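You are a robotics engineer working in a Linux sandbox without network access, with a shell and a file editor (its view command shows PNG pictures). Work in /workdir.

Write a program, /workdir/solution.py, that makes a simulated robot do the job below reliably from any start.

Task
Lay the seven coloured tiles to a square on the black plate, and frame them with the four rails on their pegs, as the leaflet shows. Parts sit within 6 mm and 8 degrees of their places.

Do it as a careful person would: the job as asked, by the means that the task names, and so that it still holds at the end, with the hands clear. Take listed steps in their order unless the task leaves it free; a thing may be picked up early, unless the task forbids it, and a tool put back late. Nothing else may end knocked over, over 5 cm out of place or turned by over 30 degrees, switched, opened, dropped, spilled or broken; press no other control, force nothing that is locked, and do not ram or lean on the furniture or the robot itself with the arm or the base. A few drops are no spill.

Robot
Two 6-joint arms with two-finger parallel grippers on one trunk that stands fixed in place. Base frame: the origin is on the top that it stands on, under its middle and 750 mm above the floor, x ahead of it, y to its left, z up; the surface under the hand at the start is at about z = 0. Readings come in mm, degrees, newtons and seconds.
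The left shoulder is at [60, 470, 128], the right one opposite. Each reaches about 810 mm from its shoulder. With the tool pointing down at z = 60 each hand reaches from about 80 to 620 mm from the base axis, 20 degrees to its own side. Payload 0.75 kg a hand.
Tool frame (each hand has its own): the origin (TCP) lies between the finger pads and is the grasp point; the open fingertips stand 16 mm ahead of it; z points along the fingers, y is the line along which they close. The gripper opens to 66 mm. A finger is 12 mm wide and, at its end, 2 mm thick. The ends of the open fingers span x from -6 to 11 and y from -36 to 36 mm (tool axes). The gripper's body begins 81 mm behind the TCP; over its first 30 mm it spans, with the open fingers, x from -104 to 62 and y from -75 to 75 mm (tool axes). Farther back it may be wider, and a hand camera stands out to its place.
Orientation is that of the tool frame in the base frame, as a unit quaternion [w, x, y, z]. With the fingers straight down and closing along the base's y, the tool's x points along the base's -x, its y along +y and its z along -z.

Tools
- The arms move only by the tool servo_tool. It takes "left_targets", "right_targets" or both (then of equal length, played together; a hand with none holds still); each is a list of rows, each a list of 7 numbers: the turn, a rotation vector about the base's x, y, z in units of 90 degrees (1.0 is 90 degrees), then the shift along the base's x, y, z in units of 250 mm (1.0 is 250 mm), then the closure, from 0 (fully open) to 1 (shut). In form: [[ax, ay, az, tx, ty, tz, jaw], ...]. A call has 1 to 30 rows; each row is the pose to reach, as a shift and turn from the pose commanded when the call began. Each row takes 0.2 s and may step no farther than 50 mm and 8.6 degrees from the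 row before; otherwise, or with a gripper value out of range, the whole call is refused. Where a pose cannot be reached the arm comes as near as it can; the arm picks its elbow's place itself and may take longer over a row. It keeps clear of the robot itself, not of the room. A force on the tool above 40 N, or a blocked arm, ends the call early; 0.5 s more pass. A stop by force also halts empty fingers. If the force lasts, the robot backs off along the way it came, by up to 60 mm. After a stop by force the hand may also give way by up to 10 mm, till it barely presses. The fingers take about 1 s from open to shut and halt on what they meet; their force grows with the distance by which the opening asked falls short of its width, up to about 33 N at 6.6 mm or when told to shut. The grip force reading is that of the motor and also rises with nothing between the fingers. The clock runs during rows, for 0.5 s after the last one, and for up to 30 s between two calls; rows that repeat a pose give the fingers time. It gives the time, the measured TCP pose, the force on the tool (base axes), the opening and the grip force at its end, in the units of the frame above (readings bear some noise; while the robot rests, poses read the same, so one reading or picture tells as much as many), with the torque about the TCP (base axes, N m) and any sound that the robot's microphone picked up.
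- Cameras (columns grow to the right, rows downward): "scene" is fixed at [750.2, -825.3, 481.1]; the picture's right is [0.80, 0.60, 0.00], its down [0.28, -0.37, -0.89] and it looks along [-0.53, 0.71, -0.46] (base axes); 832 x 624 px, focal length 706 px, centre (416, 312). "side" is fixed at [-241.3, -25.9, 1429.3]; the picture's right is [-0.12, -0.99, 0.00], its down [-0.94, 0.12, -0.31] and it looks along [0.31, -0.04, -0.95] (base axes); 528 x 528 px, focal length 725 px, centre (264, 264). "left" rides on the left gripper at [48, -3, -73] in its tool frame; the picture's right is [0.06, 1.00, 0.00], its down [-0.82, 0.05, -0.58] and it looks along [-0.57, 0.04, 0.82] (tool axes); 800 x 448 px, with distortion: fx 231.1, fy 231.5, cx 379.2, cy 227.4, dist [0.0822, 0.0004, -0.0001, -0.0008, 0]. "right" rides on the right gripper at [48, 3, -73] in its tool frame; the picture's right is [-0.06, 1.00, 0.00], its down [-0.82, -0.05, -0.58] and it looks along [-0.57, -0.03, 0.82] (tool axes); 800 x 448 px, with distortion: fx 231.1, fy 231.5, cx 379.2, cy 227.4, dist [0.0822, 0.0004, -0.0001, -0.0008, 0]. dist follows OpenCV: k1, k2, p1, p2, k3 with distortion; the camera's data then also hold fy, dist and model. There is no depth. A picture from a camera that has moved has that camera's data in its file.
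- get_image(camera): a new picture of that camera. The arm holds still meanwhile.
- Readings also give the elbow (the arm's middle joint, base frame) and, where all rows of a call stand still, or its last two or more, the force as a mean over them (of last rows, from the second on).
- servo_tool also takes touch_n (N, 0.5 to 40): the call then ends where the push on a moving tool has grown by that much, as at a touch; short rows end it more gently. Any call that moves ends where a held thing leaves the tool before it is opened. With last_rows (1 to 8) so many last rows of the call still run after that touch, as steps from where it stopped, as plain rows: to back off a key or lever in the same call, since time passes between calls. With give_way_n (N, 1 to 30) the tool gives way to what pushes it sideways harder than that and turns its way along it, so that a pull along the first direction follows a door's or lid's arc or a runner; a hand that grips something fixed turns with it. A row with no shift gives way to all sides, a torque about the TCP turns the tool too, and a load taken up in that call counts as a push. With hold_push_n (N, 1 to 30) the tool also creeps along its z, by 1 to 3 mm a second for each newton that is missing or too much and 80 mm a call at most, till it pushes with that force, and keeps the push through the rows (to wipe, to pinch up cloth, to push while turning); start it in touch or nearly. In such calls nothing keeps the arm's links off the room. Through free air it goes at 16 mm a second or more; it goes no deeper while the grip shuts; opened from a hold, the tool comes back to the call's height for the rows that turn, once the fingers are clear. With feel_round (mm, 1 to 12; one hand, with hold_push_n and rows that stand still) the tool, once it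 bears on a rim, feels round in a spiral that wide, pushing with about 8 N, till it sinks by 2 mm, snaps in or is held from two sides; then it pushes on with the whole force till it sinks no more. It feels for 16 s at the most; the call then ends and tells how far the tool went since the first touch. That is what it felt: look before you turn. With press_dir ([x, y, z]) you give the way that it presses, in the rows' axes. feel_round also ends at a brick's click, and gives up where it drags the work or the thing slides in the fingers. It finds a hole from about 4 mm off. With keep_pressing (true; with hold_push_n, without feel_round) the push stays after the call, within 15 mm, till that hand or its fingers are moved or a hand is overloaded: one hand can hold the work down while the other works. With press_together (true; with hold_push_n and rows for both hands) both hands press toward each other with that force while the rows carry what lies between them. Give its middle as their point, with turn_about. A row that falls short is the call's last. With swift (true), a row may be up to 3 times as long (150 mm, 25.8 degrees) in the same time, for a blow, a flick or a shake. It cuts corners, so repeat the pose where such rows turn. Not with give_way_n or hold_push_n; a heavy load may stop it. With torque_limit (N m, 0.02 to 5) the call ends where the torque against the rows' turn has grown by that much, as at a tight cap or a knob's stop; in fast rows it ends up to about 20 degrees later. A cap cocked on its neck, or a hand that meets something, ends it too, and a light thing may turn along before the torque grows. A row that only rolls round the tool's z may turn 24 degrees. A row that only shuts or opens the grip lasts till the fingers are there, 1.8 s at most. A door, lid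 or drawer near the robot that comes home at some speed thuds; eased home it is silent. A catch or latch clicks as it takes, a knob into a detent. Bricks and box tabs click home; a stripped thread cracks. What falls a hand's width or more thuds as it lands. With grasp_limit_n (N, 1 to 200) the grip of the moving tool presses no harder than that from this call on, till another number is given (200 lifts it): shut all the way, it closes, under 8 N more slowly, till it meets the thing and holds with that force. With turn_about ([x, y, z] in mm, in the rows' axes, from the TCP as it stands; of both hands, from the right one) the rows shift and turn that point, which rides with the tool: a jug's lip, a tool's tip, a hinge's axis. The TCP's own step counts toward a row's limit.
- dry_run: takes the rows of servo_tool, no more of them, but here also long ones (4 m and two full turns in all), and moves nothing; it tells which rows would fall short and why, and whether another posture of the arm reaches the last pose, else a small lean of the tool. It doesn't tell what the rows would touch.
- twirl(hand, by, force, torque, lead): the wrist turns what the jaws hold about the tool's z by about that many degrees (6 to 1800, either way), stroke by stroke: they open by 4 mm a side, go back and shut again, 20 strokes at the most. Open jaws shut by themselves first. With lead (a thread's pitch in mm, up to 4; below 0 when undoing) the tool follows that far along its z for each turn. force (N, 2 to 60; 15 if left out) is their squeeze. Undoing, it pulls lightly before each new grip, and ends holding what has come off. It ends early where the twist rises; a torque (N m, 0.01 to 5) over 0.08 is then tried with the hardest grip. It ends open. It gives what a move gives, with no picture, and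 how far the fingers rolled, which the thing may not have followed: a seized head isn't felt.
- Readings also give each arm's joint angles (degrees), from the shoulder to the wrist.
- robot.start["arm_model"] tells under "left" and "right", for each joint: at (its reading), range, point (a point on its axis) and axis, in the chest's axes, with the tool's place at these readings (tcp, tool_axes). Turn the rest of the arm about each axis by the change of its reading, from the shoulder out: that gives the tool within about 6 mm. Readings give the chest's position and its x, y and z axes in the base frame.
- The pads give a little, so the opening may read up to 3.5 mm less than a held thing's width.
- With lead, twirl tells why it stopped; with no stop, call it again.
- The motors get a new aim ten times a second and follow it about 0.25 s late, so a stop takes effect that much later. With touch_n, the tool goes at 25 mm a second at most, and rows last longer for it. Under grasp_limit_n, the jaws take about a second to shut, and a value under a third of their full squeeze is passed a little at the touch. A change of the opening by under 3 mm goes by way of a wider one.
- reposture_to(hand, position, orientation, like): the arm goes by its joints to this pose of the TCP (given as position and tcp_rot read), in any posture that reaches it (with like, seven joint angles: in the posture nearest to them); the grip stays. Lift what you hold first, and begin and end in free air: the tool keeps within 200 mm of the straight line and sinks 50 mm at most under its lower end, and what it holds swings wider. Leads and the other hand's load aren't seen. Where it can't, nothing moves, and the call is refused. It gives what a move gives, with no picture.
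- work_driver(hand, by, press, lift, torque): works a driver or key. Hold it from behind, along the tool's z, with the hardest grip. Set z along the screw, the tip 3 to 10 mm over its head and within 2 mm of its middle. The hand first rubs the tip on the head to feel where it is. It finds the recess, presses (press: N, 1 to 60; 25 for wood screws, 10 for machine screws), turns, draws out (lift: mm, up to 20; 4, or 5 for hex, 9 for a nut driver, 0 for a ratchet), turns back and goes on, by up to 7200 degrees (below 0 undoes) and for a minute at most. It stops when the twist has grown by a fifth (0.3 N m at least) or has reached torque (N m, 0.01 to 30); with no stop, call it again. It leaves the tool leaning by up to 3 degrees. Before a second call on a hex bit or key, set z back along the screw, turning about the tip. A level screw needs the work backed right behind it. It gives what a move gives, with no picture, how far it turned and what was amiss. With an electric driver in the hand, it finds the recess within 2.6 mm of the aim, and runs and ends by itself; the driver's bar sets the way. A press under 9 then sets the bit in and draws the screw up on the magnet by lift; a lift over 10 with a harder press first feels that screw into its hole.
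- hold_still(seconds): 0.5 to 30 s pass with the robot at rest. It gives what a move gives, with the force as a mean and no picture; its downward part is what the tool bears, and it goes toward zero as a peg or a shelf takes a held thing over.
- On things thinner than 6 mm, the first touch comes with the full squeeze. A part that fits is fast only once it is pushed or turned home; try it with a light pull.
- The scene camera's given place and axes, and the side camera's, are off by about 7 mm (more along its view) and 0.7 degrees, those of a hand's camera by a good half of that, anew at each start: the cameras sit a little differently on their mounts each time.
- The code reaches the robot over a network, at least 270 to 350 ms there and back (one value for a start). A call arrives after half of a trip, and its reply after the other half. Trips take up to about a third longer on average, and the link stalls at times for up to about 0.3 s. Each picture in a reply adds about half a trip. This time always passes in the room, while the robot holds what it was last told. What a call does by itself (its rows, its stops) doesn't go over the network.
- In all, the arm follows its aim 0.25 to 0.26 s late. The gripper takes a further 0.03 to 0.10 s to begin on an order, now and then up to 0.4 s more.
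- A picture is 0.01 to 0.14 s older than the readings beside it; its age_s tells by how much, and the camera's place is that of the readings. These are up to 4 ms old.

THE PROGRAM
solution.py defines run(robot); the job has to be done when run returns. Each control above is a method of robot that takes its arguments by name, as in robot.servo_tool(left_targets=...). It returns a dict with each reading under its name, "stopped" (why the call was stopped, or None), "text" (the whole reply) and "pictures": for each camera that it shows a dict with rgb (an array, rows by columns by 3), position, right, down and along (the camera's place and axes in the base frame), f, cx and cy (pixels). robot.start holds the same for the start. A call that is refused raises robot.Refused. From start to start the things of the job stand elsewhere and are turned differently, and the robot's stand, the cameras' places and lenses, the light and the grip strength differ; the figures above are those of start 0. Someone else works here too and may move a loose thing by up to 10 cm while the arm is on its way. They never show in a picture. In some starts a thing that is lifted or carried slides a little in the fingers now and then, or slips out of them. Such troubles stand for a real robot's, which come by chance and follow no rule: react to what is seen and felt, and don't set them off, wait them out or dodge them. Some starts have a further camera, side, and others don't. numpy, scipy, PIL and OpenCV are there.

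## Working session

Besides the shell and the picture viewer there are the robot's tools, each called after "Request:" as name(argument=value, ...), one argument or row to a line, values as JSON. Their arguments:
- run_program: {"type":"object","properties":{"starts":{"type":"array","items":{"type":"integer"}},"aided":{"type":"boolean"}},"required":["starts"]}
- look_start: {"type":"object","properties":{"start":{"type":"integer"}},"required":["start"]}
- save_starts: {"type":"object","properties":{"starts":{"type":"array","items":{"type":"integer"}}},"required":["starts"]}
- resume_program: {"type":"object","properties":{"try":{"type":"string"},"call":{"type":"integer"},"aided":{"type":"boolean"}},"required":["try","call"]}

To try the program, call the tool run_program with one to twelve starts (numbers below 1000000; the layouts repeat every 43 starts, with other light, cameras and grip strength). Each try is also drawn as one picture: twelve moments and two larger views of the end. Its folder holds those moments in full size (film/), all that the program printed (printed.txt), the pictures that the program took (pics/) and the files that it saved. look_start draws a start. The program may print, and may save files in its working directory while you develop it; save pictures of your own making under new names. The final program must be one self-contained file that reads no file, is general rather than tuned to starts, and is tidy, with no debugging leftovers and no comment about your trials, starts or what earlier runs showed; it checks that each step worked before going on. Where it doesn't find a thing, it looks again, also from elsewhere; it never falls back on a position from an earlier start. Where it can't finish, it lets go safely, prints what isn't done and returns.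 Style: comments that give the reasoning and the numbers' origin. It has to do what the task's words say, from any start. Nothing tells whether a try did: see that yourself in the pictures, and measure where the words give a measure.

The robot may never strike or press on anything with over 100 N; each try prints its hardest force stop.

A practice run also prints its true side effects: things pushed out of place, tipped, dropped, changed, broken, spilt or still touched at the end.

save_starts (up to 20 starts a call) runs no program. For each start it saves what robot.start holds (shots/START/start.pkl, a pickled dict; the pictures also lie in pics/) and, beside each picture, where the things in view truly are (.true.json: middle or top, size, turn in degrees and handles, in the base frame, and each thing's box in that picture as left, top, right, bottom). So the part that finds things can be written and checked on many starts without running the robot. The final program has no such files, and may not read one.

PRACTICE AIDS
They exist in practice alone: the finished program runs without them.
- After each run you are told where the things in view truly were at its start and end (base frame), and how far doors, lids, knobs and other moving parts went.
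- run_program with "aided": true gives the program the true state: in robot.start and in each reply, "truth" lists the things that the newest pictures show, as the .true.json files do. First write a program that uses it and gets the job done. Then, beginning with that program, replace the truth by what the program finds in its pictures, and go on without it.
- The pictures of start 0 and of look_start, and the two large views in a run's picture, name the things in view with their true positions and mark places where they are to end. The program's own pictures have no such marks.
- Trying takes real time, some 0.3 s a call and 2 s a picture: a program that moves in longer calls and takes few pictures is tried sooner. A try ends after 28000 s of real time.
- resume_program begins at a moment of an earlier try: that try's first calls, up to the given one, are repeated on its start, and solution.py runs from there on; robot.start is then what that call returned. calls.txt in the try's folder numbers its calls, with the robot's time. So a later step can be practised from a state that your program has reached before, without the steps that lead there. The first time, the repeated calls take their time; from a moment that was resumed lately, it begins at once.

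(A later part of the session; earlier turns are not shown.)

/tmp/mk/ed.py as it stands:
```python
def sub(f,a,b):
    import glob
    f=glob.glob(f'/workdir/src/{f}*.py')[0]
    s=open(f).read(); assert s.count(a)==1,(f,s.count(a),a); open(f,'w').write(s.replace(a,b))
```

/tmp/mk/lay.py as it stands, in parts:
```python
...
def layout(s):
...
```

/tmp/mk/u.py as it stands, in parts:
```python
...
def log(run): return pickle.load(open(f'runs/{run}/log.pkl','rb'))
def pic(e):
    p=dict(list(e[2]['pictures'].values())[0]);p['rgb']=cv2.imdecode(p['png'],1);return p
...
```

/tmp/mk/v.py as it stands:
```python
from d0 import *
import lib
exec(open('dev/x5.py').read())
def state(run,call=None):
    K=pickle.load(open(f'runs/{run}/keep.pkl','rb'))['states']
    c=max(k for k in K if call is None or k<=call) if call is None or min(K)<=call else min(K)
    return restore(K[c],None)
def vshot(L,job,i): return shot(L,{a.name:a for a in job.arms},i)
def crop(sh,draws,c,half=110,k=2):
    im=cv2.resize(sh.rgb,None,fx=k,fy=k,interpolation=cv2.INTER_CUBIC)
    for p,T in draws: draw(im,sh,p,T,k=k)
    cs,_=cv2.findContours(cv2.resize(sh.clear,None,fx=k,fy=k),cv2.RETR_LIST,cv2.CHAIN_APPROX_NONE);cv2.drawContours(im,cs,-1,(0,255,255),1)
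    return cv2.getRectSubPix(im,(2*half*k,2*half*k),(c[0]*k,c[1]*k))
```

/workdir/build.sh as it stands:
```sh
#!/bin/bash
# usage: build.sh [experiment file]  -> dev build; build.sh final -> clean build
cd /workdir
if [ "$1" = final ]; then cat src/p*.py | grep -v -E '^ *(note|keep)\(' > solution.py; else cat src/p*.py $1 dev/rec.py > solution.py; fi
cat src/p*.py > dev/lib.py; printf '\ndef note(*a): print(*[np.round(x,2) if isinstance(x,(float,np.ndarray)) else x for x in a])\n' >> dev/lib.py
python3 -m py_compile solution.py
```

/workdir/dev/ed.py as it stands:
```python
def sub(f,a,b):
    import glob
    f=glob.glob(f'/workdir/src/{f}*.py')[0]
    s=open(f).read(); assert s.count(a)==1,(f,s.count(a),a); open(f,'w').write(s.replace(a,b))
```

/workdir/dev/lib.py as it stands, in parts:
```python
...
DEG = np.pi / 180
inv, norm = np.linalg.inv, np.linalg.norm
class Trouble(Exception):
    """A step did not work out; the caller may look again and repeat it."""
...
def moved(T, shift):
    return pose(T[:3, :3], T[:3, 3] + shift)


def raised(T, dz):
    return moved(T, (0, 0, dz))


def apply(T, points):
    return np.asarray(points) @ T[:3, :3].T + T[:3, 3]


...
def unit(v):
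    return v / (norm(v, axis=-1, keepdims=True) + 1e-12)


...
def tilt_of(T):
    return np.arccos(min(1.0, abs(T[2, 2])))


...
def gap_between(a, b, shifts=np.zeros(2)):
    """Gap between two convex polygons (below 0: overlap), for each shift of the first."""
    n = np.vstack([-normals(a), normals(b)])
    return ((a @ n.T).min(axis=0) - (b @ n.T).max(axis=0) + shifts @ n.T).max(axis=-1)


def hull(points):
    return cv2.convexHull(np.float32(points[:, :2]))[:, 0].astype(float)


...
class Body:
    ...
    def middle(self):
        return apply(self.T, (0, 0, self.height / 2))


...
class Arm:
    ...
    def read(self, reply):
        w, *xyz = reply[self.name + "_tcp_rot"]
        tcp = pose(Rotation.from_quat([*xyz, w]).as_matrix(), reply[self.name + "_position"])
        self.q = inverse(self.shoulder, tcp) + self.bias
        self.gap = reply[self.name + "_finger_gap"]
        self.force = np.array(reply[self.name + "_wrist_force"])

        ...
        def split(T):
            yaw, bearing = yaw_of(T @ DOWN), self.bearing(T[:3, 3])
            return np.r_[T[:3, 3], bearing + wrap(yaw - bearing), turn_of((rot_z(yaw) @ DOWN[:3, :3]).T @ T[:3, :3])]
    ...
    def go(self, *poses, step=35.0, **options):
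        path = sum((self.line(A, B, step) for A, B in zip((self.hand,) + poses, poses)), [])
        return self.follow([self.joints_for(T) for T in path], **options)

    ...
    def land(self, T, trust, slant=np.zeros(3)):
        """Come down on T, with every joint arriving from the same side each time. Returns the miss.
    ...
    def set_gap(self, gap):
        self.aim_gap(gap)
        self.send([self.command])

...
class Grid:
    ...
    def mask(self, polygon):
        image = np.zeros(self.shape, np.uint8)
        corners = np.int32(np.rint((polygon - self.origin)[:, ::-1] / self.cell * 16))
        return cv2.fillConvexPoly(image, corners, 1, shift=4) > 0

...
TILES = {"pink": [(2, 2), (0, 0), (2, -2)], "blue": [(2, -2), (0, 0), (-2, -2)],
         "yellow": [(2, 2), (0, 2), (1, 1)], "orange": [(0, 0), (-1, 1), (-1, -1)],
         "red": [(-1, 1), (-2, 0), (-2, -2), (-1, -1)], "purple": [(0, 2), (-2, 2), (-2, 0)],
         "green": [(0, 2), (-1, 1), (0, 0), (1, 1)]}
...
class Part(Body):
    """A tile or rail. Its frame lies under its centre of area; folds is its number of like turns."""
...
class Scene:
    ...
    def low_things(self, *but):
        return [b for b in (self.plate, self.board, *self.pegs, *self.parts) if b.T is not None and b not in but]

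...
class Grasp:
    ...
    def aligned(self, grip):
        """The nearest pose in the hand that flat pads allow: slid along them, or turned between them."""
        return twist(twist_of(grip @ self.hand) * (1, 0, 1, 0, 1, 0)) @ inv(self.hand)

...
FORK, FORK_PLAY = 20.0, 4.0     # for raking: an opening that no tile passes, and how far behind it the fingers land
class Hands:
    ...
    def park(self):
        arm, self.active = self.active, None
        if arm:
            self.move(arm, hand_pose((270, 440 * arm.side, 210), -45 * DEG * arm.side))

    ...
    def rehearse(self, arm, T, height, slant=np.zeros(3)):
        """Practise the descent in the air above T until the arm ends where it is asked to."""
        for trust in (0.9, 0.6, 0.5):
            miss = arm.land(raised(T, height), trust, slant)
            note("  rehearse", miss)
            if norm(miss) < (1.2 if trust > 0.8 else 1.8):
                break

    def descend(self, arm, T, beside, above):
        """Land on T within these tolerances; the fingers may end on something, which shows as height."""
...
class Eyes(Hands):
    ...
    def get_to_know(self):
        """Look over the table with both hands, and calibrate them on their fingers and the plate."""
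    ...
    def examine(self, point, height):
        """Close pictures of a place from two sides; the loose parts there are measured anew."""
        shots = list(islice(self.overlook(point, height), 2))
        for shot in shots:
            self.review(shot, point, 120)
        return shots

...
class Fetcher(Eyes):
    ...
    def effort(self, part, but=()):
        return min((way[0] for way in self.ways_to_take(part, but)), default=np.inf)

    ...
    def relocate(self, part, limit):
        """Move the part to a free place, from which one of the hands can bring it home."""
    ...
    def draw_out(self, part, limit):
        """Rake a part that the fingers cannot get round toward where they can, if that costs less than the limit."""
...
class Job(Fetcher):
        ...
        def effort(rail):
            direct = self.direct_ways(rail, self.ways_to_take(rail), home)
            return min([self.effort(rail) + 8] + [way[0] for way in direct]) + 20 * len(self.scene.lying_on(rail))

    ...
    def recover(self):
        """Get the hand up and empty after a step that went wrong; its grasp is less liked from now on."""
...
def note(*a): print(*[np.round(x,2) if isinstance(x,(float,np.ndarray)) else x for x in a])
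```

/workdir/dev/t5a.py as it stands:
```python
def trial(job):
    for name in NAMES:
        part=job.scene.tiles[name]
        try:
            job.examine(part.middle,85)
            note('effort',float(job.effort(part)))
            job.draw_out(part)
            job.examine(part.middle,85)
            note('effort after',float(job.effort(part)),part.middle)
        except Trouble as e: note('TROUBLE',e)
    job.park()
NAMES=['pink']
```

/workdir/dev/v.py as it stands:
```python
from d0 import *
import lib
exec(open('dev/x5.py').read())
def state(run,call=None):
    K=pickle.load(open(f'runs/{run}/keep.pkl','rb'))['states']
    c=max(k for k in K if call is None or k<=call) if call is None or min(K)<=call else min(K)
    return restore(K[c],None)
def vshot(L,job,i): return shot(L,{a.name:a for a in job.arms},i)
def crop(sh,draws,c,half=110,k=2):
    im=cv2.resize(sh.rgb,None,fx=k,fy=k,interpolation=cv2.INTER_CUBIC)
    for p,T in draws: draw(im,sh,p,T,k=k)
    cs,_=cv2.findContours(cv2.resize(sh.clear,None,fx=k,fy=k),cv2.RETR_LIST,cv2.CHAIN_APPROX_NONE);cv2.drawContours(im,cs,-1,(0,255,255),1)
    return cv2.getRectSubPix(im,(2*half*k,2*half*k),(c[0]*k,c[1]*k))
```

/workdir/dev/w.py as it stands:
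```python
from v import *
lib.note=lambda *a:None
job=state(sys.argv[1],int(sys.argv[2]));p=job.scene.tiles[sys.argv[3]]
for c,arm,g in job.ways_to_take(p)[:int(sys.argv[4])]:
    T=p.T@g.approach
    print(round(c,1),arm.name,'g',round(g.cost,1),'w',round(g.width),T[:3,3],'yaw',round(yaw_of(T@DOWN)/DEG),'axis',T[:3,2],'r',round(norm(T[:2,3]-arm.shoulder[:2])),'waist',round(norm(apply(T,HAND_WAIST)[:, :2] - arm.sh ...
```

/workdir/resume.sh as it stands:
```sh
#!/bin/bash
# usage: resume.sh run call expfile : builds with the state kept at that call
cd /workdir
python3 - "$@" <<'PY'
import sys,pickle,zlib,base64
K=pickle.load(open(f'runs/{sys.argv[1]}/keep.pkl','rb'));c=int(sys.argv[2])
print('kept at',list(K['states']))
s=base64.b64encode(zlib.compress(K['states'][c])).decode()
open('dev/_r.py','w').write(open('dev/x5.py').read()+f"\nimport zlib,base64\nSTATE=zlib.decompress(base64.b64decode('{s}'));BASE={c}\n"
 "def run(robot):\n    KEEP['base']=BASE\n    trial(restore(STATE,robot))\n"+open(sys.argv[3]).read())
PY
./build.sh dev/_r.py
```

```bash
cd /workdir && python3 dev/w.py 025_start3 68 yellow 6; python3 dev/w.py 025_start3 68 green 4;  cat > dev/w2.py <<'EOF'
from v import *
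import time
job=state(sys.argv[1],int(sys.argv[2]));p=job.scene.tiles[sys.argv[3]]
Job.allowed=lambda *a:True;Job.rake=lambda *a:None;Job.search=lambda *a:None
t=time.time();print(job.draw_out(p,99),time.time()-t)
EOF
python3 dev/w2.py 025_start3 68 yellow; python3 dev/w2.py 025_start3 68 green; python3 dev/w2.py 025_start7 68 orange; python3 dev/w2.py 025_start13 68 yellow;  python3 dev/w2.py 025_start21 68 pink; sed -n '/^class Grid/,/^def /p' src/p*.py | head -50
```

```text
4.4 left g 2.0 w 30 [121.41   3.5    7.04] yaw -91 axis [-0.05  0.1  -0.99] r 471 waist 432 [-83.28  35.74  77.28   1.2   72.04  12.32]
4.7 right g 2.0 w 30 [121.41   3.5    7.04] yaw 89 axis [-0.05  0.1  -0.99] r 477 waist 419 [83.33 29.1  88.64 -2.31 56.43 -4.79]
5.9 left g 3.5 w 30 [121.39   2.08   6.74] yaw -90 axis [-0.05 -0.11 -0.99] r 472 waist 410 [-82.45  28.06  90.85  -1.37  54.4   14.51]
6.2 right g 3.5 w 30 [121.39   2.08   6.74] yaw 90 axis [-0.05 -0.11 -0.99] r 476 waist 440 [84.06 37.03 74.74 -4.59 74.19 -2.87]
7.7 right g 5.1 w 30 [121.42   0.43   7.66] yaw 90 axis [-0.05 -0.33 -0.94] r 474 waist 465 [84.76 47.73 56.94 -6.27 94.16 -1.96]
7.8 left g 5.1 w 30 [121.42   0.43   7.66] yaw -90 axis [-0.05 -0.33 -0.94] r 474 waist 390 [-81.45  21.67 103.8   -6.9   35.37  19.9 ]
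12.9 left g 6.6 w 45 [77.46 18.21  3.68] yaw 14 axis [-0.41 -0.1  -0.91] r 452 waist 367 [-77.08  28.76  95.02 -26.32  59.18 -71.04]
12.9 right g 6.6 w 45 [77.46 18.21  3.68] yaw 14 axis [-0.41 -0.1  -0.91] r 489 waist 419 [80.27 42.44 69.36 16.11 79.9  63.33]
27.1 left g 3.1 w 45 [85.61 22.03  3.68] yaw 25 axis [-0.38 -0.18 -0.91] r 449 waist 351 [-76.1   25.69 100.45 -28.22  53.   -78.07]
27.1 right g 3.1 w 45 [85.61 22.03  3.68] yaw 25 axis [-0.38 -0.18 -0.91] r 493 waist 431 [80.51 46.98 60.74 13.24 87.34 55.32]
False 2.651632070541382
False 2.1369500160217285
rake orange left 4.36 25.0 [ -0.   -36.     4.16] [ 0. 70.  0.]
True 3.4320831298828125
rake yellow left 3.97 25.0 [-28.     0.     3.75] [40.  0.  0.]
True 6.0118889808654785
rake pink left 4.61 25.0 [-38.11  22.     4.23] [ 86.6 -50.    0. ]
True 3.5694644451141357
class Grid:
    """Square cells on a level plane; rows run along x, columns along y."""

    def __init__(self, x0, x1, y0, y1, cell):
        self.origin, self.cell = np.array([x0, y0], float), cell
        self.points = np.stack(np.meshgrid(np.arange(x0, x1, cell), np.arange(y0, y1, cell), indexing="ij"), -1)
        self.shape = self.points.shape[:2]

    def view(self, shot, z):
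        """The picture as it falls on the plane at height z, and where it shows that plane."""
        uv = shot.project(np.dstack([self.points, np.full(self.shape, z)]))
        return shot.colours(uv), shot.sees(uv)

    def mask(self, polygon):
        image = np.zeros(self.shape, np.uint8)
        corners = np.int32(np.rint((polygon - self.origin)[:, ::-1] / self.cell * 16))
        return cv2.fillConvexPoly(image, corners, 1, shift=4) > 0

    def match(self, evidence, polygon, rim, yaws):
        """Best (score, x, y, yaw) of a shape with evidence of +1 inside and -1 on a rim round it."""
        size = int((norm(polygon, axis=1).max() + 2 * rim) / self.cell) + 1
        offsets = np.stack(np.mgrid[-size:size + 1, -size:size + 1], -1) * self.cell
        best = (-np.inf, 0, 0, 0)
        for yaw in yaws:
            beyond = outside(offsets, polygon @ rot_z(yaw)[:2, :2].T)
            inner, border = beyond < 0, (beyond > 0.25 * rim) & (beyond < rim)
            kernel = np.float32(0.6 * inner / inner.sum() - 0.4 * border / border.sum())
            score = cv2.filter2D(np.float32(evidence), -1, kernel, borderType=cv2.BORDER_CONSTANT)
            i = np.unravel_index(score.argmax(), self.shape)
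            best = max(best, (score[i], *self.points[i], yaw))
        return best


def plate_like(rgb):
```

```bash
cd /workdir && cat > /tmp/e.py <<'EOF'
import sys,re; sys.path.insert(0,'dev')
from ed import sub
sub('p6','''        swept = hull(np.vstack([part.footprint, part.footprint + shift[:2]]))
        bottom = apply(part.T, part.corners)[:, 2].min()
        return self.known[self.grid.mask(part.footprint + shift[:2])].mean() > 0.95 and all(
            gap_between(part.footprint, body.footprint, shift[:2]) > 10
            and (body.top < bottom + 1 or gap_between(swept, body.footprint) > min(gap_between(part.footprint, body.footprint), 4) - 0.5)
            for body in self.low_things(part))
''','''        start, end = part.footprint, part.footprint + shift[:2]
        bottom = apply(part.T, part.corners)[:, 2].min()
        for body in self.low_things(part):
            before, between, after = (gap_between(p, body.footprint) for p in (start, hull(np.vstack([start, end])), end))
            if after < 10 or body.top > bottom + 1 and between < min(before, 4) - 0.5:
                return False
        there = self.grid.mask(end)
        return self.known[there].sum() > 0.95 * there.sum()
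''')
EOF
python3 /tmp/e.py; cat > dev/t5.py <<'EOF'
def trial(job):
    for name,what in NAMES:
        part=job.scene.tiles[name]
        try:
            job.examine(part.middle,85)
            note('effort',float(job.effort(part)))
            if what=='rake': job.draw_out(part,99)
            else: job.relocate(part,99)
            note('effort after',float(job.effort(part)),part.middle)
        except Trouble as e: note('TROUBLE',e); job.recover()
    job.park()
EOF
(cat dev/t5.py; echo "NAMES=[('orange','rake'),('orange','move')]") > dev/t5a.py; ./resume.sh 025_start7 68 dev/t5a.py
```

```text
kept at [68, 158, 187, 214, 242, 268, 296, 324, 346, 1232]
```

Request:
resume_program(
  try="025_start7",
  call=68,
)

```text
start 7: the program ran to its end; ended at 255 s after 38 calls; force stops 0; side effects: none; picture: runs/027_start7/film.png
truly, at the start (base frame, mm): frame rail middle [315.0, -160.0, 16.0], turned -90.0 degrees; frame rail middle [365.0, -160.0, 16.0], turned -90.0 degrees; frame rail middle [535.0, -242.0, 6.0], turned 78.0 degrees; frame rail middle [454.0, -196.0, 16.0], turned -107.0 degrees; large triangle tile middle [141.0, 334.0, 3.0], turned 59.0 degrees; large triangle tile middle [378.0, 362.0, 3.0], turned -120.0 degrees; small triangle tile middle [136.0, 86.0, 3.0], turned -23.0 degrees; small triangle tile middle [603.0, 335.0, 3.0], turned -15.0 degrees; parallelogram tile middle [181.0, -198.0, 3.0], turned 17.0 degrees; medium triangle tile middle [322.0, 238.0, 3.0], turned -82.0 degrees; square tile middle [222.0, 222.0, 3.0], turned -3.0 degrees; frame plate middle [330.0, 75.0, 11.0], turned -90.0 degrees; rail board middle [390.0, -160.0, 5.0], turned -90.0 degrees; tangram leaflet middle [595.0, 60.0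, 133.0], turned -90.0 degrees; wooden cube middle [415.0, 475.0, 15.0], turned -78.0 degrees; colour reader middle [300.0, -375.0, 14.0], turned -90.0 degrees
truly, at the end (base frame, mm): frame rail middle [315.0, -160.0, 16.0], turned -90.0 degrees; frame rail middle [365.0, -160.0, 16.0], turned -90.0 degrees; frame rail middle [535.0, -242.0, 6.0], turned 78.0 degrees; frame rail middle [454.0, -196.0, 16.0], turned -107.0 degrees; large triangle tile middle [141.0, 334.0, 3.0], turned 59.0 degrees; large triangle tile middle [378.0, 362.0, 3.0], turned -120.0 degrees; small triangle tile middle [136.0, 86.0, 3.0], turned -23.0 degrees; small triangle tile middle [603.0, 335.0, 3.0], turned -15.0 degrees; parallelogram tile middle [181.0, -198.0, 3.0], turned 17.0 degrees; medium triangle tile middle [322.0, 238.0, 3.0], turned -82.0 degrees; square tile middle [222.0, 222.0, 3.0], turned -3.0 degrees; read button middle [266.0, -417.0, 34.0], slid to -0.0 (shut 0.0, open 3.0); colour reader switch middle [335.0, -417.0, 33.0], turned to -12.0 degrees (shut -12.0, open 12.0); colour reader middle [300.0, -375.0, 14.0], turned -90.0 degrees; timer start button middle [230.0, -539.0, 28.0], slid to -0.0 (shut 0.0, open 3.0); tangram tray middle [275.0, 525.0, 5.0], turned -90.0 degrees
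truly, parts that move: read button slides from 0 (shut) to 3 (open) mm: -0 at the start, -0 to -0 on the way, -0 at the end; colour reader switch turns from -12 (shut) to 12 (open) degrees: -12 at the start, -12 to -12 on the way, -12 at the end; timer start button slides from 0 (shut) to 3 (open) mm: -0 at the start, -0 to -0 on the way, -0 at the end; timer reset button slides from 0 (shut) to 3 (open) mm: -0 at the start, -0 to -0 on the way, -0 at the end
```

```bash
cd /workdir; cat runs/027_start7/notes.txt | cut -c1-200; (cat dev/t5.py; echo "NAMES=[('yellow','move'),('red','move'),('yellow','rake')]") > dev/t5a.py; ./resume.sh 025_start13 68 dev/t5a.py
```

```text
[1] move left [592.18 448.08  85.  ] -90.0 2 miss [-0.41 -0.55 -1.17] None
[3] move left [442.18 343.08  85.  ] 0.0 2 miss [-1.42  1.29  1.16] None
[4]   measure orange [597.59 336.95   0.43] 125.78 tilt 0.03 1.0 0.78 [0.7 1.  1. ]
[4]   measure orange [597.89 342.41   0.07] 126.27 tilt 0.01 1.0 0.94 [0.7 1.  1. ]
[4] effort inf
[4] rake orange left 4.46 25.0 [ -0.   -36.     2.98] [ 0. 70.  0.]
[5] move left [597.89 306.41  57.98] 90.0 2 miss [-0.89  0.37 -3.06] None
[6]   measure orange [594.3  340.73   0.36] 125.98 tilt 0.01 1.0 0.34 [0.7 1.  1. ]
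[7]   rehearse [ 2.44 -1.94  1.87]
[8]   rehearse [-0.71  0.38 -1.16]
[9]   land [0.35 0.12 3.68] force [-2.   0.1 -1.2]
[10]   rehearse [0.72 0.76 0.64]
[11]   rehearse [-0.39 -1.15  0.09]
[12]   land [ 0.21 -0.59  2.5 ] force [-4.7  1.4  2.1]
[13]   rehearse [ 0.35 -0.04 -0.64]
[14]   land [0.58 0.66 2.33] force [-0.2  0.3  1.3]
[15]   rehearse [-0.   0.4 -0.1]
[16]   land [0.23 0.06 2.45] force [3.7 0.4 2.6]
[16] TROUBLE the left hand does not come down where it should
[20] move left [594.3  445.73  85.  ] -90.0 2 miss [-0.6  -0.37 -1.5 ] None
[22] move left [444.3  340.73  85.  ] 0.0 2 miss [-1.58 -0.85  2.26] None
[23]   measure orange [597.47 336.86   0.31] 125.75 tilt 0.02 0.98 0.76 [0.68 0.98 0.98]
[23]   measure orange [597.78 342.52   0.09] 126.27 tilt 0.01 1.0 0.93 [0.7 1.  1. ]
[23] effort inf
[23] rake orange left 4.44 25.0 [ -0. -36.   3.] [ 0. 70.  0.]
[24] move left [597.78 306.52  58.  ] 90.0 2 miss [ 1.89  2.02 -2.81] None
[25]   measure orange [594.4  340.93   0.34] 126.0 tilt 0.01 1.0 0.33 [0.7 1.  1. ]
[26]   rehearse [-1.34 -0.22 -0.15]
[27]   rehearse [ 0.46 -0.48  0.2 ]
[28]   land [ 0.78 -0.52  2.53] force [ 4.9 -0.8  1.6]
[29]   rehearse [-0.11 -0.18  0.92]
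[30]   land [ 0.28 -0.04  2.24] force [-3.4  0.8  0.2]
[31]   rehearse [ 0.57 -0.02 -0.77]
[32]   land [ 0.48 -0.    2.43] force [-2.5 -0.3  0.1]
[33]   rehearse [-0.48  0.02 -0.08]
[34]   land [ 0.06 -0.34  2.44] force [-1.9 -0.4 -0.3]
[34] TROUBLE the left hand does not come down where it should
[38] move left [270. 440. 210.] -45.0 2 miss [ 0.18 -0.84  0.44] None
[38] real 91.61 cpu 8.6
kept at [68, 96, 123, 171, 200, 225, 270, 311, 339, 354, 379, 414, 437, 450, 473, 495, 524, 568, 623, 654, 681, 750, 762, 791, 813, 840]
```

Request:
resume_program(
  try="025_start13",
  call=68,
)

```text
start 13: the program ran to its end; ended at 234 s after 46 calls; force stops 0; side effects: none; picture: runs/028_start13/film.png
truly, at the start (base frame, mm): frame rail middle [124.0, -225.0, 6.0], turned -104.0 degrees; frame rail middle [315.0, -310.0, 16.0], turned -90.0 degrees; frame rail middle [366.0, -420.0, 10.0], turned -176.0 degrees; frame rail middle [415.0, -310.0, 16.0], turned -90.0 degrees; large triangle tile middle [153.0, 200.0, 3.0], turned 39.0 degrees; large triangle tile middle [418.0, 217.0, 3.0], turned 152.0 degrees; small triangle tile middle [100.0, 32.0, 3.0], turned -66.0 degrees; small triangle tile middle [186.0, 114.0, 3.0], turned -26.0 degrees; parallelogram tile middle [141.0, -355.0, 3.0], turned -65.0 degrees; medium triangle tile middle [299.0, 94.0, 3.0], turned -91.0 degrees; square tile middle [276.0, 171.0, 3.0], turned -42.0 degrees; frame plate middle [280.0, -75.0, 11.0], turned -90.0 degrees; rail board middle [340.0, -310.0, 5.0], turned -90.0 degrees; tangram leaflet middle [556.0, -84.0, 133.0], turned -90.0 degrees; colour reader middle [250.0, -525.0, 14.0], turned -90.0 degrees; colour reader switch middle [285.0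, -567.0, 33.0], turned to -12.0 degrees (shut -12.0, open 12.0)
truly, at the end (base frame, mm): frame rail middle [124.0, -225.0, 6.0], turned -104.0 degrees; frame rail middle [315.0, -310.0, 16.0], turned -90.0 degrees; frame rail middle [366.0, -420.0, 10.0], turned -176.0 degrees; frame rail middle [415.0, -310.0, 16.0], turned -90.0 degrees; large triangle tile middle [153.0, 200.0, 3.0], turned 39.0 degrees; large triangle tile middle [418.0, 217.0, 3.0], turned 152.0 degrees; small triangle tile middle [263.0, 135.0, 3.0], turned -135.0 degrees; small triangle tile middle [186.0, 114.0, 3.0], turned -26.0 degrees; parallelogram tile middle [128.0, -105.0, 3.0], turned -127.0 degrees; medium triangle tile middle [299.0, 94.0, 3.0], turned -91.0 degrees; square tile middle [276.0, 171.0, 3.0], turned -42.0 degrees; frame plate middle [280.0, -75.0, 11.0], turned -90.0 degrees; wooden cube middle [345.0, 465.0, 15.0], turned -55.0 degrees; tangram tray middle [225.0, 375.0, 5.0], turned -90.0 degrees; wooden cube middle [375.0, 395.0, 15.0], turned -110.0 degrees; posting box lid middle [372.0, 605.0, 84.0], turned to -0.0 degrees (shut 0.0, open 105.0)
truly, parts that move: colour reader switch turns from -12 (shut) to 12 (open) degrees: -12 at the start, -12 to -12 on the way, -12 at the end; posting box lid turns from 0 (shut) to 105 (open) degrees: -0 at the start, -0 to -0 on the way, -0 at the end; read button slides from 0 (shut) to 3 (open) mm: -0 at the start, -0 to -0 on the way, -0 at the end; turntable switch turns from -12 (shut) to 12 (open) degrees: -12 at the start, -12 to -12 on the way, -12 at the end
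CRASH          ^^^^^^^^^^^
  File "solution.py", line 167, in middle
    return apply(self.T, (0, 0, self.height / 2))
  File "solution.py", line 77, in apply
    return np.asarray(points) @ T[:3, :3].T + T[:3, 3]
                                ~^^^^^^^^
TypeError: 'NoneType' object is not subscriptable
```

```bash
cd /workdir; cat runs/028_start13/notes.txt | cut -c1-200
```

```text
[1] move left [209.27  26.47  85.  ] 180.0 1 miss [ 0.8  -0.59  1.01] None
[2]   plate [277.72 -76.1 ] [ 0.45  0.28  0.17 -0.05 -0.02 -0.08] 78 70
[3] move left [104.27 176.47  85.  ] -90.0 1 miss [-0.99 -0.67 -1.26] None
[4]   measure pink [165.66 197.33   0.1 ] -179.1 tilt 0.01 1.0 0.76 [0.7 1.  1. ]
[4]   measure yellow [104.    26.78   0.2 ] 75.28 tilt 0.02 0.98 0.75 [0.68 0.98 0.98]
[4]   measure orange [179.41 121.79   0.03] 115.29 tilt 0.0 1.0 0.69 [0.7 1.  1. ]
[4]   measure pink [167.58 196.53   1.01] -179.04 tilt 0.05 0.98 0.31 [0.66 0.98 0.96]
[4]   measure yellow [107.1   26.35   0.  ] 75.66 tilt 0.0 1.0 0.88 [0.7 1.  1. ]
[4]   measure orange [181.91 121.08   0.04] 115.57 tilt 0.0 0.8 1.5 [0.5 0.8 0.8]
[4] effort 6.8
[5] relocate yellow left 6.8 3.12 to [265.  55.   0.] 180.0
[7] move left [110.97  22.26  57.72] 75.66 1 miss [ 0.1   2.21 -0.3 ] None
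[8]   measure yellow [105.49  27.9    0.26] 75.38 tilt 0.0 1.0 0.29 [0.7 1.  1. ]
[10]   measure yellow [105.79  28.     0.52] 75.43 tilt 0.0 1.0 0.22 [0.7 1.  1. ]
[11]   rehearse [0.61 0.31 0.54]
[12]   land [-0.85 -0.12  0.65] force [-1.2 -0.5 -1.1]
[14]   closed 30.0 30.46
[16]   held yellow [-0.09  0.46 -0.44  0.01  0.06  0.05] 0.97 1.0 gap 30.0
[18] move left [267.92  60.22  48.15] 179.95 1 miss [-0.57  1.15  0.54] stopped in row 17 (left hand): the held thing left the tool; the commanded pose is now the measured one
[18] TROUBLE the yellow tile slipped out of the fingers
[21] move left [270. 440. 210.] -45.0 1 miss [-1.55 -0.72 -0.21] None
[22] move right [ 289.44 -357.57   85.  ] 180.0 1 miss [-1.14 -0.91  0.51] None
[25] move right [ 139.44 -297.57   85.  ] -90.0 1 miss [ 2.04 -3.18 -0.38] None
[26]   measure red [ 138.41 -357.88   -0.21] 121.73 tilt 0.02 0.78 0.82 [0.48 0.77 0.78]
[26]   measure rail [ 119.52 -229.83    0.11] 76.92 tilt 0.01 0.58 1.63 [0.24 0.32 0.53 0.19 0.58 0.39]
[26]   measure red [ 140.17 -357.39   -0.52] 122.01 tilt 0.05 0.92 0.5 [0.6  0.92 0.92]
[26]   measure rail [ 121.49 -226.28   -0.12] 76.97 tilt 0.01 0.79 0.51 [0.7  0.45 0.13 0.58 0.76 0.79]
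[26] effort 3.43
[28] relocate red right 3.43 1.85 to [ 127.5 -107.5    0. ] 60.0
[29] move right [ 144.88 -354.44   56.12] 32.02 1 miss [0.47 2.9  1.22] None
[30]   measure red [ 140.02 -356.25   -0.53] 121.84 tilt 0.01 0.93 0.25 [0.63 0.93 0.93]
[30]   measure rail [ 123.05 -220.78    0.1 ] 76.53 tilt 0.01 0.73 1.11 [0.3  0.11 0.18 0.18 0.73 0.73]
[32]   measure red [ 140.18 -356.38   -0.54] 121.75 tilt 0.01 1.0 0.18 [0.7 1.  1. ]
[33]   rehearse [-0.9  -1.16 -0.75]
[34]   rehearse [0.93 0.51 0.99]
[35]   land [ 0.52  0.92 -0.13] force [-1.8 -1.3  0.6]
[37]   closed 30.5 31.6
[39]   held red [-0.08  0.89  0.27  0.24 -0.04 -0.03] 1.0 1.0 gap 30.5
[40] move right [ 133.12 -110.65   46.4 ] -29.97 1 miss [-0.41  0.98  0.1 ] None
[41]   held red [-0.05  0.68  0.23  0.21  0.03 -0.15] 1.0 1.0 gap 30.5
[43]   set down [-0.74  0.95  0.51]
[44]   release 5.0 tips [-146.06  -32.61    2.38]
[45]   released 41.5 tips [-146.72  -32.07    2.81]
[46] effort after 0.0 [ 126.24 -105.82    2.5 ]
[46] Traceback (most recent call last):
  File "solution.py", line 2210, in run
    _run(REC)
    ~~~~^^^^^
  File "solution.py", line 2169, in run
    trial(restore(STATE,robot))
    ~~~~~^^^^^^^^^^^^^^^^^^^^^^
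  File "solution.py", line 2174, in trial
    job.examine(part.middle,85)
                ^^^^^^^^^^^
  File "solution.py", line 167, in middle
    return apply(self.T, (0, 0, self.height / 2))
  File "solution.py", line 77, in apply
    return np.asarray(points) @ T[:3, :3].T + T[:3, 3]
                                ~^^^^^^^^
TypeError: 'NoneType' object is not subscriptable

[46] real 117.58 cpu 6.9
```

```bash
cd /workdir && cat > /tmp/e.py <<'EOF'
import sys,re; sys.path.insert(0,'dev')
from ed import sub
sub('p8','''        """Land on T within these tolerances; the fingers may end on something, which shows as height."""
        for _ in range(4):
            self.rehearse(arm, T, 16)
            miss = arm.land(T, 0.0)
            note("  land", miss, "force", arm.force)
            if norm(miss[:2]) < beside and miss[2] < above:
''','''        """Land on T within these tolerances; the fingers may end on something, which shows as height.

        If they keep ending a little high, that is the table: far out, heights are up to 3 mm off.
        """
        for attempt in range(4):
            self.rehearse(arm, T, 16)
            miss = arm.land(T, 0.0)
            note("  land", miss, "force", arm.force)
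            if norm(miss[:2]) < beside + 0.2 * attempt and miss[2] < above + 0.6 * attempt:
''')
sub('p8','''        self.descend(arm, part.T @ grasp.approach, np.clip((grasp.opening - grasp.width) / 2 - 0.4, 1.3, 2.5), 1.8)
''','''        play, lower = (grasp.opening - grasp.width) / 2, 1.5 * min(part.missed, 2)
        self.descend(arm, raised(part.T @ grasp.approach, -lower), np.clip(play - 0.4, 1.3, 2.5), 1.8 + lower)
''')
sub('p8','''            arm.set_gap(grasp.opening)
            raise Trouble(f"the fingers did not close on {part}")
        self.held, self.grip, part.laid = part, grasp.aligned(grip), False
''','''            part.missed += 1
            arm.set_gap(grasp.opening)
            raise Trouble(f"the fingers did not close on {part}")
        self.held, self.grip, part.laid, part.missed = part, grasp.aligned(grip), False, 0
''')
sub('p5','''        self.folds = {''','''        self.missed = 0         # how often in a row the fingers have closed without it; they then go lower
        self.folds = {''')
sub('p8','''        self.descend(arm, start, 2.5, 1.8)
        stopped = arm.go(moved(start, shift + FORK_PLAY * unit(shift)), step=6, trust=0.5)
''','''        self.descend(arm, start, 2.5, 3.5)
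        stopped = arm.go(moved(arm.hand, shift + FORK_PLAY * unit(shift)), step=6, trust=0.5)
''')
EOF
python3 /tmp/e.py; (cat dev/t5.py; echo "NAMES=[('orange','rake'),('orange','move')]") > dev/t5a.py; ./resume.sh 025_start7 68 dev/t5a.py
```

```text
kept at [68, 158, 187, 214, 242, 268, 296, 324, 346, 1232]
```

Request:
resume_program(
  try="025_start7",
  call=68,
)

```text
start 7: the program ran to its end; ended at 235 s after 38 calls; force stops 0; side effects: none; picture: runs/029_start7/film.png
truly, at the start (base frame, mm): frame rail middle [315.0, -160.0, 16.0], turned -90.0 degrees; frame rail middle [365.0, -160.0, 16.0], turned -90.0 degrees; frame rail middle [535.0, -242.0, 6.0], turned 78.0 degrees; frame rail middle [454.0, -196.0, 16.0], turned -107.0 degrees; large triangle tile middle [141.0, 334.0, 3.0], turned 59.0 degrees; large triangle tile middle [378.0, 362.0, 3.0], turned -120.0 degrees; small triangle tile middle [136.0, 86.0, 3.0], turned -23.0 degrees; small triangle tile middle [603.0, 335.0, 3.0], turned -15.0 degrees; parallelogram tile middle [181.0, -198.0, 3.0], turned 17.0 degrees; medium triangle tile middle [322.0, 238.0, 3.0], turned -82.0 degrees; square tile middle [222.0, 222.0, 3.0], turned -3.0 degrees; frame plate middle [330.0, 75.0, 11.0], turned -90.0 degrees; rail board middle [390.0, -160.0, 5.0], turned -90.0 degrees; tangram leaflet middle [595.0, 60.0, 133.0], turned -90.0 degrees; wooden cube middle [415.0, 475.0, 15.0], turned -78.0 degrees; colour reader middle [300.0, -375.0, 14.0], turned -90.0 degrees
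truly, at the end (base frame, mm): frame rail middle [315.0, -160.0, 16.0], turned -90.0 degrees; frame rail middle [365.0, -160.0, 16.0], turned -90.0 degrees; frame rail middle [535.0, -242.0, 6.0], turned 78.0 degrees; frame rail middle [454.0, -196.0, 16.0], turned -107.0 degrees; large triangle tile middle [141.0, 334.0, 3.0], turned 59.0 degrees; large triangle tile middle [378.0, 362.0, 3.0], turned -120.0 degrees; small triangle tile middle [136.0, 86.0, 3.0], turned -23.0 degrees; small triangle tile middle [189.0, 87.0, 3.0], turned -171.0 degrees; parallelogram tile middle [181.0, -198.0, 3.0], turned 17.0 degrees; medium triangle tile middle [322.0, 238.0, 3.0], turned -82.0 degrees; square tile middle [222.0, 222.0, 3.0], turned -3.0 degrees; read button middle [266.0, -417.0, 34.0], slid to -0.0 (shut 0.0, open 3.0); colour reader switch middle [335.0, -417.0, 33.0], turned to -12.0 degrees (shut -12.0, open 12.0); colour reader middle [300.0, -375.0, 14.0], turned -90.0 degrees; timer start button middle [230.0, -539.0, 28.0], slid to -0.0 (shut 0.0, open 3.0); tangram tray middle [275.0, 525.0, 5.0], turned -90.0 degrees
truly, parts that move: read button slides from 0 (shut) to 3 (open) mm: -0 at the start, -0 to -0 on the way, -0 at the end; colour reader switch turns from -12 (shut) to 12 (open) degrees: -12 at the start, -12 to -12 on the way, -12 at the end; timer start button slides from 0 (shut) to 3 (open) mm: -0 at the start, -0 to -0 on the way, -0 at the end
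```

```bash
cd /workdir; cat runs/029_start7/notes.txt | cut -c1-200
```

```text
[1] move left [592.18 448.08  85.  ] -90.0 2 miss [-1.12 -0.94 -1.47] None
[3] move left [442.18 343.08  85.  ] 0.0 2 miss [-0.5   1.59  1.49] None
[4]   measure orange [597.4  337.07   0.41] 125.71 tilt 0.03 0.98 0.78 [0.68 0.98 0.98]
[4]   measure orange [597.87 342.29   0.08] 126.28 tilt 0.01 1.0 0.94 [0.7 1.  1. ]
[4] effort inf
[4] rake orange left 4.48 25.0 [ -0.   -36.     2.99] [ 0. 70.  0.]
[5] move left [597.86 306.29  57.99] 90.0 2 miss [-0.89  0.27 -3.03] None
[6]   measure orange [594.4  340.74   0.32] 125.96 tilt 0.01 1.0 0.34 [0.7 1.  1. ]
[7]   rehearse [ 2.02 -1.12  1.03]
[8]   rehearse [-0.15 -0.03  0.42]
[9]   land [-0.38  0.3   2.36] force [-7.6  0.8 -1.9]
[10]   raked [-0.23 74.27  6.26] [ 0. 70.  0.] [ 9.1  0.2 -1.3] None
[12] move left [579.4  410.74 130.  ] 0.0 1 miss [ 0.95 -0.77 -0.29] None
[14] move left [594.4  425.74 130.  ] -90.0 2 miss [-1.45  1.06 -2.99] None
[15]   measure orange [593.32 395.47   1.73] 89.4 tilt 0.01 0.95 0.35 [0.62 0.95 0.94]
[15] spot orange 0.93 0.7 [593.32 395.47   4.23] 0.01
[15] effort after 0.0 [593.32 395.47   4.23]
[16] move left [578.32 395.47  85.  ] 0.0 2 miss [-0.31  0.53  0.05] None
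[18] move left [593.32 380.47  85.  ] 90.0 2 miss [-0.66 -0.87 -1.01] None
[19]   measure orange [593.4  396.46   0.26] 89.68 tilt 0.01 1.0 0.38 [0.7 1.  1. ]
[19]   measure orange [591.84 396.58  -0.05] 89.77 tilt 0.0 0.98 0.41 [0.68 0.98 0.98]
[19] effort 0.0
[19] relocate orange left 0.0 0.0 to [190.  80.   0.] -30.0
[20] move left [591.86 401.34  56.75] -0.23 2 miss [ 0.78 -0.03  1.62] None
[21]   measure orange [593.21 396.02   0.51] 89.9 tilt 0.02 1.0 0.33 [0.7 1.  1. ]
[23]   measure orange [593.41 396.58   0.99] 89.85 tilt 0.03 1.0 0.28 [0.7 1.  1. ]
[24]   rehearse [-1.1   0.04 -0.38]
[25]   land [-0.02 -0.19  0.  ] force [-3.4  1.1 -1.5]
[27]   closed 30.1 30.46
[29]   held orange [-0.41 -0.86  0.72  0.   -0.02 -0.15] 0.97 1.0 gap 30.1
[31] move left [194.91  78.17  46.08] -119.85 2 miss [-0.19 -0.26 -0.28] None
[32]   held orange [-0.25 -1.33 -0.16  0.06 -0.   -0.07] 0.94 0.94 gap 30.1
[32]   plate [323.91  74.7 ] [ 0.52  1.5  -0.84  0.07  0.02  0.  ] 23 21
[34]   set down [ 0.71  0.47 -0.63]
[35]   release 5.0 tips [-128.95    2.98    2.69]
[36]   released 41.1 tips [-129.19    3.83    2.81]
[37] effort after 0.0 [190.2   80.44   2.5 ]
[38] move left [270. 440. 210.] -45.0 1 miss [ 0.27 -1.32  0.45] None
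[38] real 118.52 cpu 7.74
```

```bash
cd /workdir && python3 - <<'EOF'
import sys; sys.path.insert(0,'dev')
from ed import sub
sub('p8','''        stopped = arm.go(moved(arm.hand, shift + FORK_PLAY * unit(shift)), step=6, trust=0.5)
''','''        # Aimed a little low, the tips brush the table rather than ride over the part.
        stopped = arm.go(raised(moved(start, shift + FORK_PLAY * unit(shift)), -1), step=6, trust=0.5)
''')
EOF
./build.sh dev/x5.py; cat dev/f1.py dev/f3.py dev/rec.py; cat dev/pl.py
```

```text
from d0 import *
import lib,time
def calib(run,verbose=False):
    L=log(run);K=pickle.load(open(f'runs/{run}/keep.pkl','rb'));tags=K['tags']
    arms={n:Arm(FakeRobot(L),n) for n in ('left','right')}
    pics=[i for i,e in enumerate(L) if e[0]=='get_image' and e[1]['camera'] in arms]
    S={i:shot(L,arms,i) for i in pics[:24]}
    out=''
    for n,a in arms.items():
        own=[S[i] for i in pics[:12] if S[i].arm is a];nom=a.mount
        a.mount=find_mount(own,a.mount);out+=f' {n} {twist_of(inv(nom)@a.mount)/[1,1,1,DEG,DEG,DEG]}'
        a.tint=np.median([s.table/s.table[1] for s in own[:5]],axis=0)*TABLE_COLOUR[1]/TABLE_COLOUR
    for s in S.values(): s.update()
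    plate,score=spot_plate([S[i] for i in pics[2:5]+pics[8:11]])
    views=[]
    for n,a in arms.items():
        own=0
        for i in pics[12:24]:
            sh=S[i]
            if sh.arm is not a or tags.get(i): continue
            sh.update()
            guess,reaches=(plate,(10,6,3,2)) if own>=2 else (spot_plate([sh])[0],(24,14,8,5,3,2))
            seen,info,good,wanted=catch_plate(sh,guess,spread(15,15,5,5),reaches)
            if verbose: print(i,n,good,wanted,twist_of(inv(plate)@seen)/[1,1,1,DEG,DEG,DEG])
            if good>50:
                views.append((sh,inv(sh.camera)@seen,info));plate,misses=calibrate(list(arms.values()),views,plate);own+=1
    print(run,out,'plate',plate[:2,3],'worst',misses)
    return L,S,arms,plate
if __name__=='__main__':
    for r in (['012_start'+sys.argv[1]] if len(sys.argv)>1 else RUNS[:12]): calib(r,len(sys.argv)>1)
from f1 import *
import io,contextlib
verbose=len(sys.argv)>1
ims=[]
for run in (['012_start'+sys.argv[1]] if verbose else RUNS[:12]):
    if not verbose: lib.note=lambda *a: print(*[np.round(x,2) if isinstance(x,(float,np.ndarray)) else x for x in a],end=' | ') if a[0] in('leaflet','board') else None
    with contextlib.redirect_stdout(io.StringIO()): L,S,arms,plate=calib(run)
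    for s in S.values(): s.update()
    t=time.time();tags=pickle.load(open(f'runs/{run}/keep.pkl','rb'))['tags']
    shots=[s for k,(i,s) in enumerate(S.items()) if k not in (5,11) and tags.get(i) in (None,'survey')]
    sc=Scene();sc.set_plate(plate);sc.find_leaflet(shots);sc.survey(shots)
    th=[x for x in truth_all(L[:35]) if 'tile' in x['name'] or x['name']=='frame rail']
    off=plate[:2,3]-[x for x in truth_all(L) if x['name']=='frame plate'][0]['centre'][:2]
    o=[]
    for p in sc.parts:
        if p.T is None: o.append(p.name+' MISSING');continue
        m=apply(p.T,(0,0,p.height/2))-np.r_[off,0];x=min(th,key=lambda x:norm(m-x['centre']))
        d=m-x['centre']
        if abs(d[2])>1.5 or abs(tilt_of(p.T)/DEG-x['tilt'])>3 or norm(d[:2])>(4 if p.is_rail else 14): o.append(f"{p.name} {d} tilt {tilt_of(p.T)/DEG:.0f}/{x['tilt']}")
    print(run,'%.1fs'%(time.time()-t),'\n   ',*o)
    im=np.dstack([np.uint8(sc.known)*160]*3)
    for b in sc.low_things(): im[sc.grid.mask(b.footprint)]=(60,60,255) if b in sc.parts else (90,90,120)
    for yaw in (0,1.57):
        for T in sc.free_places(sc.rails[0],yaw):
            c=np.int32((T[:2,3]-sc.grid.origin)/2.5);im[c[0]:c[0]+2,c[1]:c[1]+2]=(255,0,0)
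    ims.append(im[::-1,::-1])
    pickle.dump((sc.known,),open(f'dev/known_{run}.pkl','wb'))
sheet(ims,3)


# ---- development only: record every reply
import pickle, time, traceback
class Recorder:
    def __init__(s, robot):
        s._r = robot; s.start = robot.start; s.Refused = robot.Refused; s.log = [('start', {}, robot.start)]
    def __getattr__(s, name):
        f = getattr(s._r, name)
        def call(**k):
            r = f(**k)
            keep = dict(r)
            if name == 'get_image':
                p = dict(r['pictures'][k['camera']]); p['png'] = cv2.imencode('.png', p.pop('rgb'), [cv2.IMWRITE_PNG_COMPRESSION, 1])[1]
                keep['pictures'] = {k['camera']: p}
            s.log.append((name, k, keep))
            return r
        return call
NOTES = []
def note(*a):
    NOTES.append(f'[{len(REC.log) - 1}] ' + ' '.join(str(np.round(x, 2)) if isinstance(x, (float, np.ndarray)) else str(x) for x in a))
KEEP = {}
_run = run
def run(robot):
    global REC
    np.set_printoptions(precision=2, suppress=True, linewidth=200)
    REC = Recorder(robot); t = time.time(); c = time.process_time()
    try:
        _run(REC)
    except Exception:
        note(traceback.format_exc()); print('CRASH', traceback.format_exc()[-300:])
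    finally:
        note('real', time.time() - t, 'cpu', time.process_time() - c)
        pickle.dump(REC.log, open('log.pkl', 'wb')); open('notes.txt', 'w').write('\n'.join(NOTES) + '\n')
        pickle.dump(KEEP, open('keep.pkl', 'wb'))
# usage: pl.py run call ... : plate sightings drawn on the picture
from v import *
lib.note=lambda *a:None
ims=[]
for a in sys.argv[1:]:
    run,call=a.split(':');L=log(run);call=int(call)
    job=state(run,call);sh=vshot(L,job,call);sc=job.scene
    T,info,good,wanted=fit_plate(sh,sc.anchor,spread(0.8,0.6,0.15,0.25),(4,2),sc.parts)
    S,w=plate_edges(sh,T,2,sc.parts,range(4));S+=plate_pegs(sh,T,5,sc.parts)
    im=sh.rgb.copy()
    for k in range(4):
        R=rot_z(k*np.pi/2)
        for z in (4,14):
            uv=sh.project(apply(T,np.c_[np.full(50,100),np.linspace(-100,100,50),np.full(50,z)]@R.T))
            for u,v in uv:
                if 0<u<799 and 0<v<447: im[int(v+.5),int(u+.5)]=(0,0,255)
    for _,_,pts,_,_ in S:
        for u,v in sh.project(apply(T,pts)): cv2.circle(im,(int(u+.5),int(v+.5)),2,(255,0,0),1)
    print(a,good,wanted,twist_of(inv(sc.anchor)@T)/[1,1,1,DEG,DEG,DEG])
    ims.append(im)
sheet(ims,2,1)
```

```bash
cd /workdir && cat dev/u.py | head -30; cat > dev/rp.py <<'EOF'
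# replay get_to_know on logged pictures
from lay import *
import lib,time
class Replay:
    def __init__(s,L): s.L=L;s.start=L[0][2];s.i=0
    def nxt(s): return next(i for i in range(s.i+1,len(s.L)) if s.L[i][0]=='get_image')
    def servo_tool(s,**k):
        return dict(next(s.L[j][2] for j in range(s.nxt(),0,-1) if s.L[j][0]=='servo_tool'),stopped=None)
    def get_image(s,camera):
        s.i=s.nxt();e=s.L[s.i];assert e[1]['camera']==camera
        return dict(e[2],pictures={camera:pic(e)})
class J(Job):
    def move(s,arm,T): arm.read(arm.robot.servo_tool())
    def touch_plate(s,arm): pass
lib.keep=lambda *a:None
if __name__=='__main__':
  if '-v' not in sys.argv: lib.note=lambda *a:None
  for run in [a for a in sys.argv[1:] if a!='-v']:
    L=log(run);job=J(Replay(L));t=time.time();job.get_to_know();sc=job.scene
    th,P,rails=layout(int(run.split('start')[1])%43);off=sc.plate.T[:2,3]-th['frame plate'][0]['centre'][:2];o=[]
    for p in sc.parts:
        if p.T is None: o.append(p.name+' MISSING');continue
        m=p.middle[:2]-off
        d=min(norm(m-T[:2,3]) for T in ([r[0] for r in rails] if p.is_rail else [P[k] for k in P if len(TILES[k])==len(TILES[p.name]) and abs(norm(Part(k).outline,axis=1).max()-norm(p.outline,axis=1).max())<1]))
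        if d>5 or tilt_of(p.T)>3*DEG: o.append(f"{p.name} d{d:.0f} z{p.middle[2]:.0f} tilt{tilt_of(p.T)/DEG:.0f}")
    print(run,'%.0fs'%(time.time()-t),off,*o,'| true rail tilts',[r[1] for r in rails],sep='  ',flush=True)
EOF
(python3 dev/rp.py 025_start{3,7,13,15} > /tmp/a.txt 2>&1 & python3 dev/rp.py 025_start{18,21,23,29} > /tmp/b.txt 2>&1; wait); cat /tmp/a.txt /tmp/b.txt
```

```text
import sys,pickle,glob; sys.path.insert(0,'dev')
from lib import *
np.set_printoptions(precision=2,suppress=True,linewidth=200)
def log(run): return pickle.load(open(f'runs/{run}/log.pkl','rb'))
def pic(e):
    p=dict(list(e[2]['pictures'].values())[0]);p['rgb']=cv2.imdecode(p['png'],1);return p
def sheet(ims,cols,scale=1,name='v/a.png'):
    ims=[cv2.resize(np.uint8(np.clip(i,0,255)),None,fx=scale,fy=scale,interpolation=cv2.INTER_AREA if scale<1 else cv2.INTER_CUBIC) for i in ims]
    while len(ims)%cols: ims.append(ims[0]*0)
    cv2.imwrite(name,np.vstack([np.hstack(ims[i:i+cols]) for i in range(0,len(ims),cols)])[:,:,::-1])
def joints(L,name):
    """(call, commanded q, read q, rows) per servo call of one arm"""
    side=1 if name=='left' else -1;sh=np.array([60,470*side,128.])
    rq=lambda r:np.array(r[name+'_joint angles'])[[0,1,3,4,5,6]]*DEG*(-side,1,1,-side,1,-side)
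    C=forward(sh,rq(L[0][2]));out=[]
    for i,e in enumerate(L):
        if e[0]=='servo_tool' and name+'_targets' in e[1]:
            Ts=[pose(turn(np.array(r[:3])*90*DEG)@C[:3,:3],C[:3,3]+np.array(r[3:6])*250) for r in e[1][name+'_targets']];C=Ts[-1]
            out.append((i,inverse(sh,C)/DEG,rq(e[2])/DEG,np.array([inverse(sh,T) for T in Ts])/DEG,e[2]))
    return out
025_start3  15s  [-0.3   2.95]  yellow d1 z8 tilt6  | true rail tilts  [0, 0, 0, 0]
025_start7  15s  [-6.09 -0.3 ]  blue d5 z3 tilt0  | true rail tilts  [0, 0, 0, 0]
025_start13  14s  [-2.28 -1.1 ]  rail d3 z12 tilt11  | true rail tilts  [0, 0, 39, 0]
025_start15  17s  [ 3.3  -2.12]  yellow d7 z4 tilt0  rail d5 z13 tilt9  rail MISSING  | true rail tilts  [0, 0, 0, 6]
025_start18  17s  [-2.13  5.48]  rail d3 z17 tilt9  rail MISSING  | true rail tilts  [90, 0, 0, 9]
025_start21  15s  [-2.49  1.86]  rail d4 z9 tilt7  | true rail tilts  [7, 0, 0, 0]
025_start23  17s  [-6.93  3.49]  rail d5 z9 tilt90  rail d6 z18 tilt16  rail MISSING  | true rail tilts  [0, 21, 8, 0]
025_start29  15s  [-4.03 -2.58]  | true rail tilts  [0, 0, 0, 0]
```

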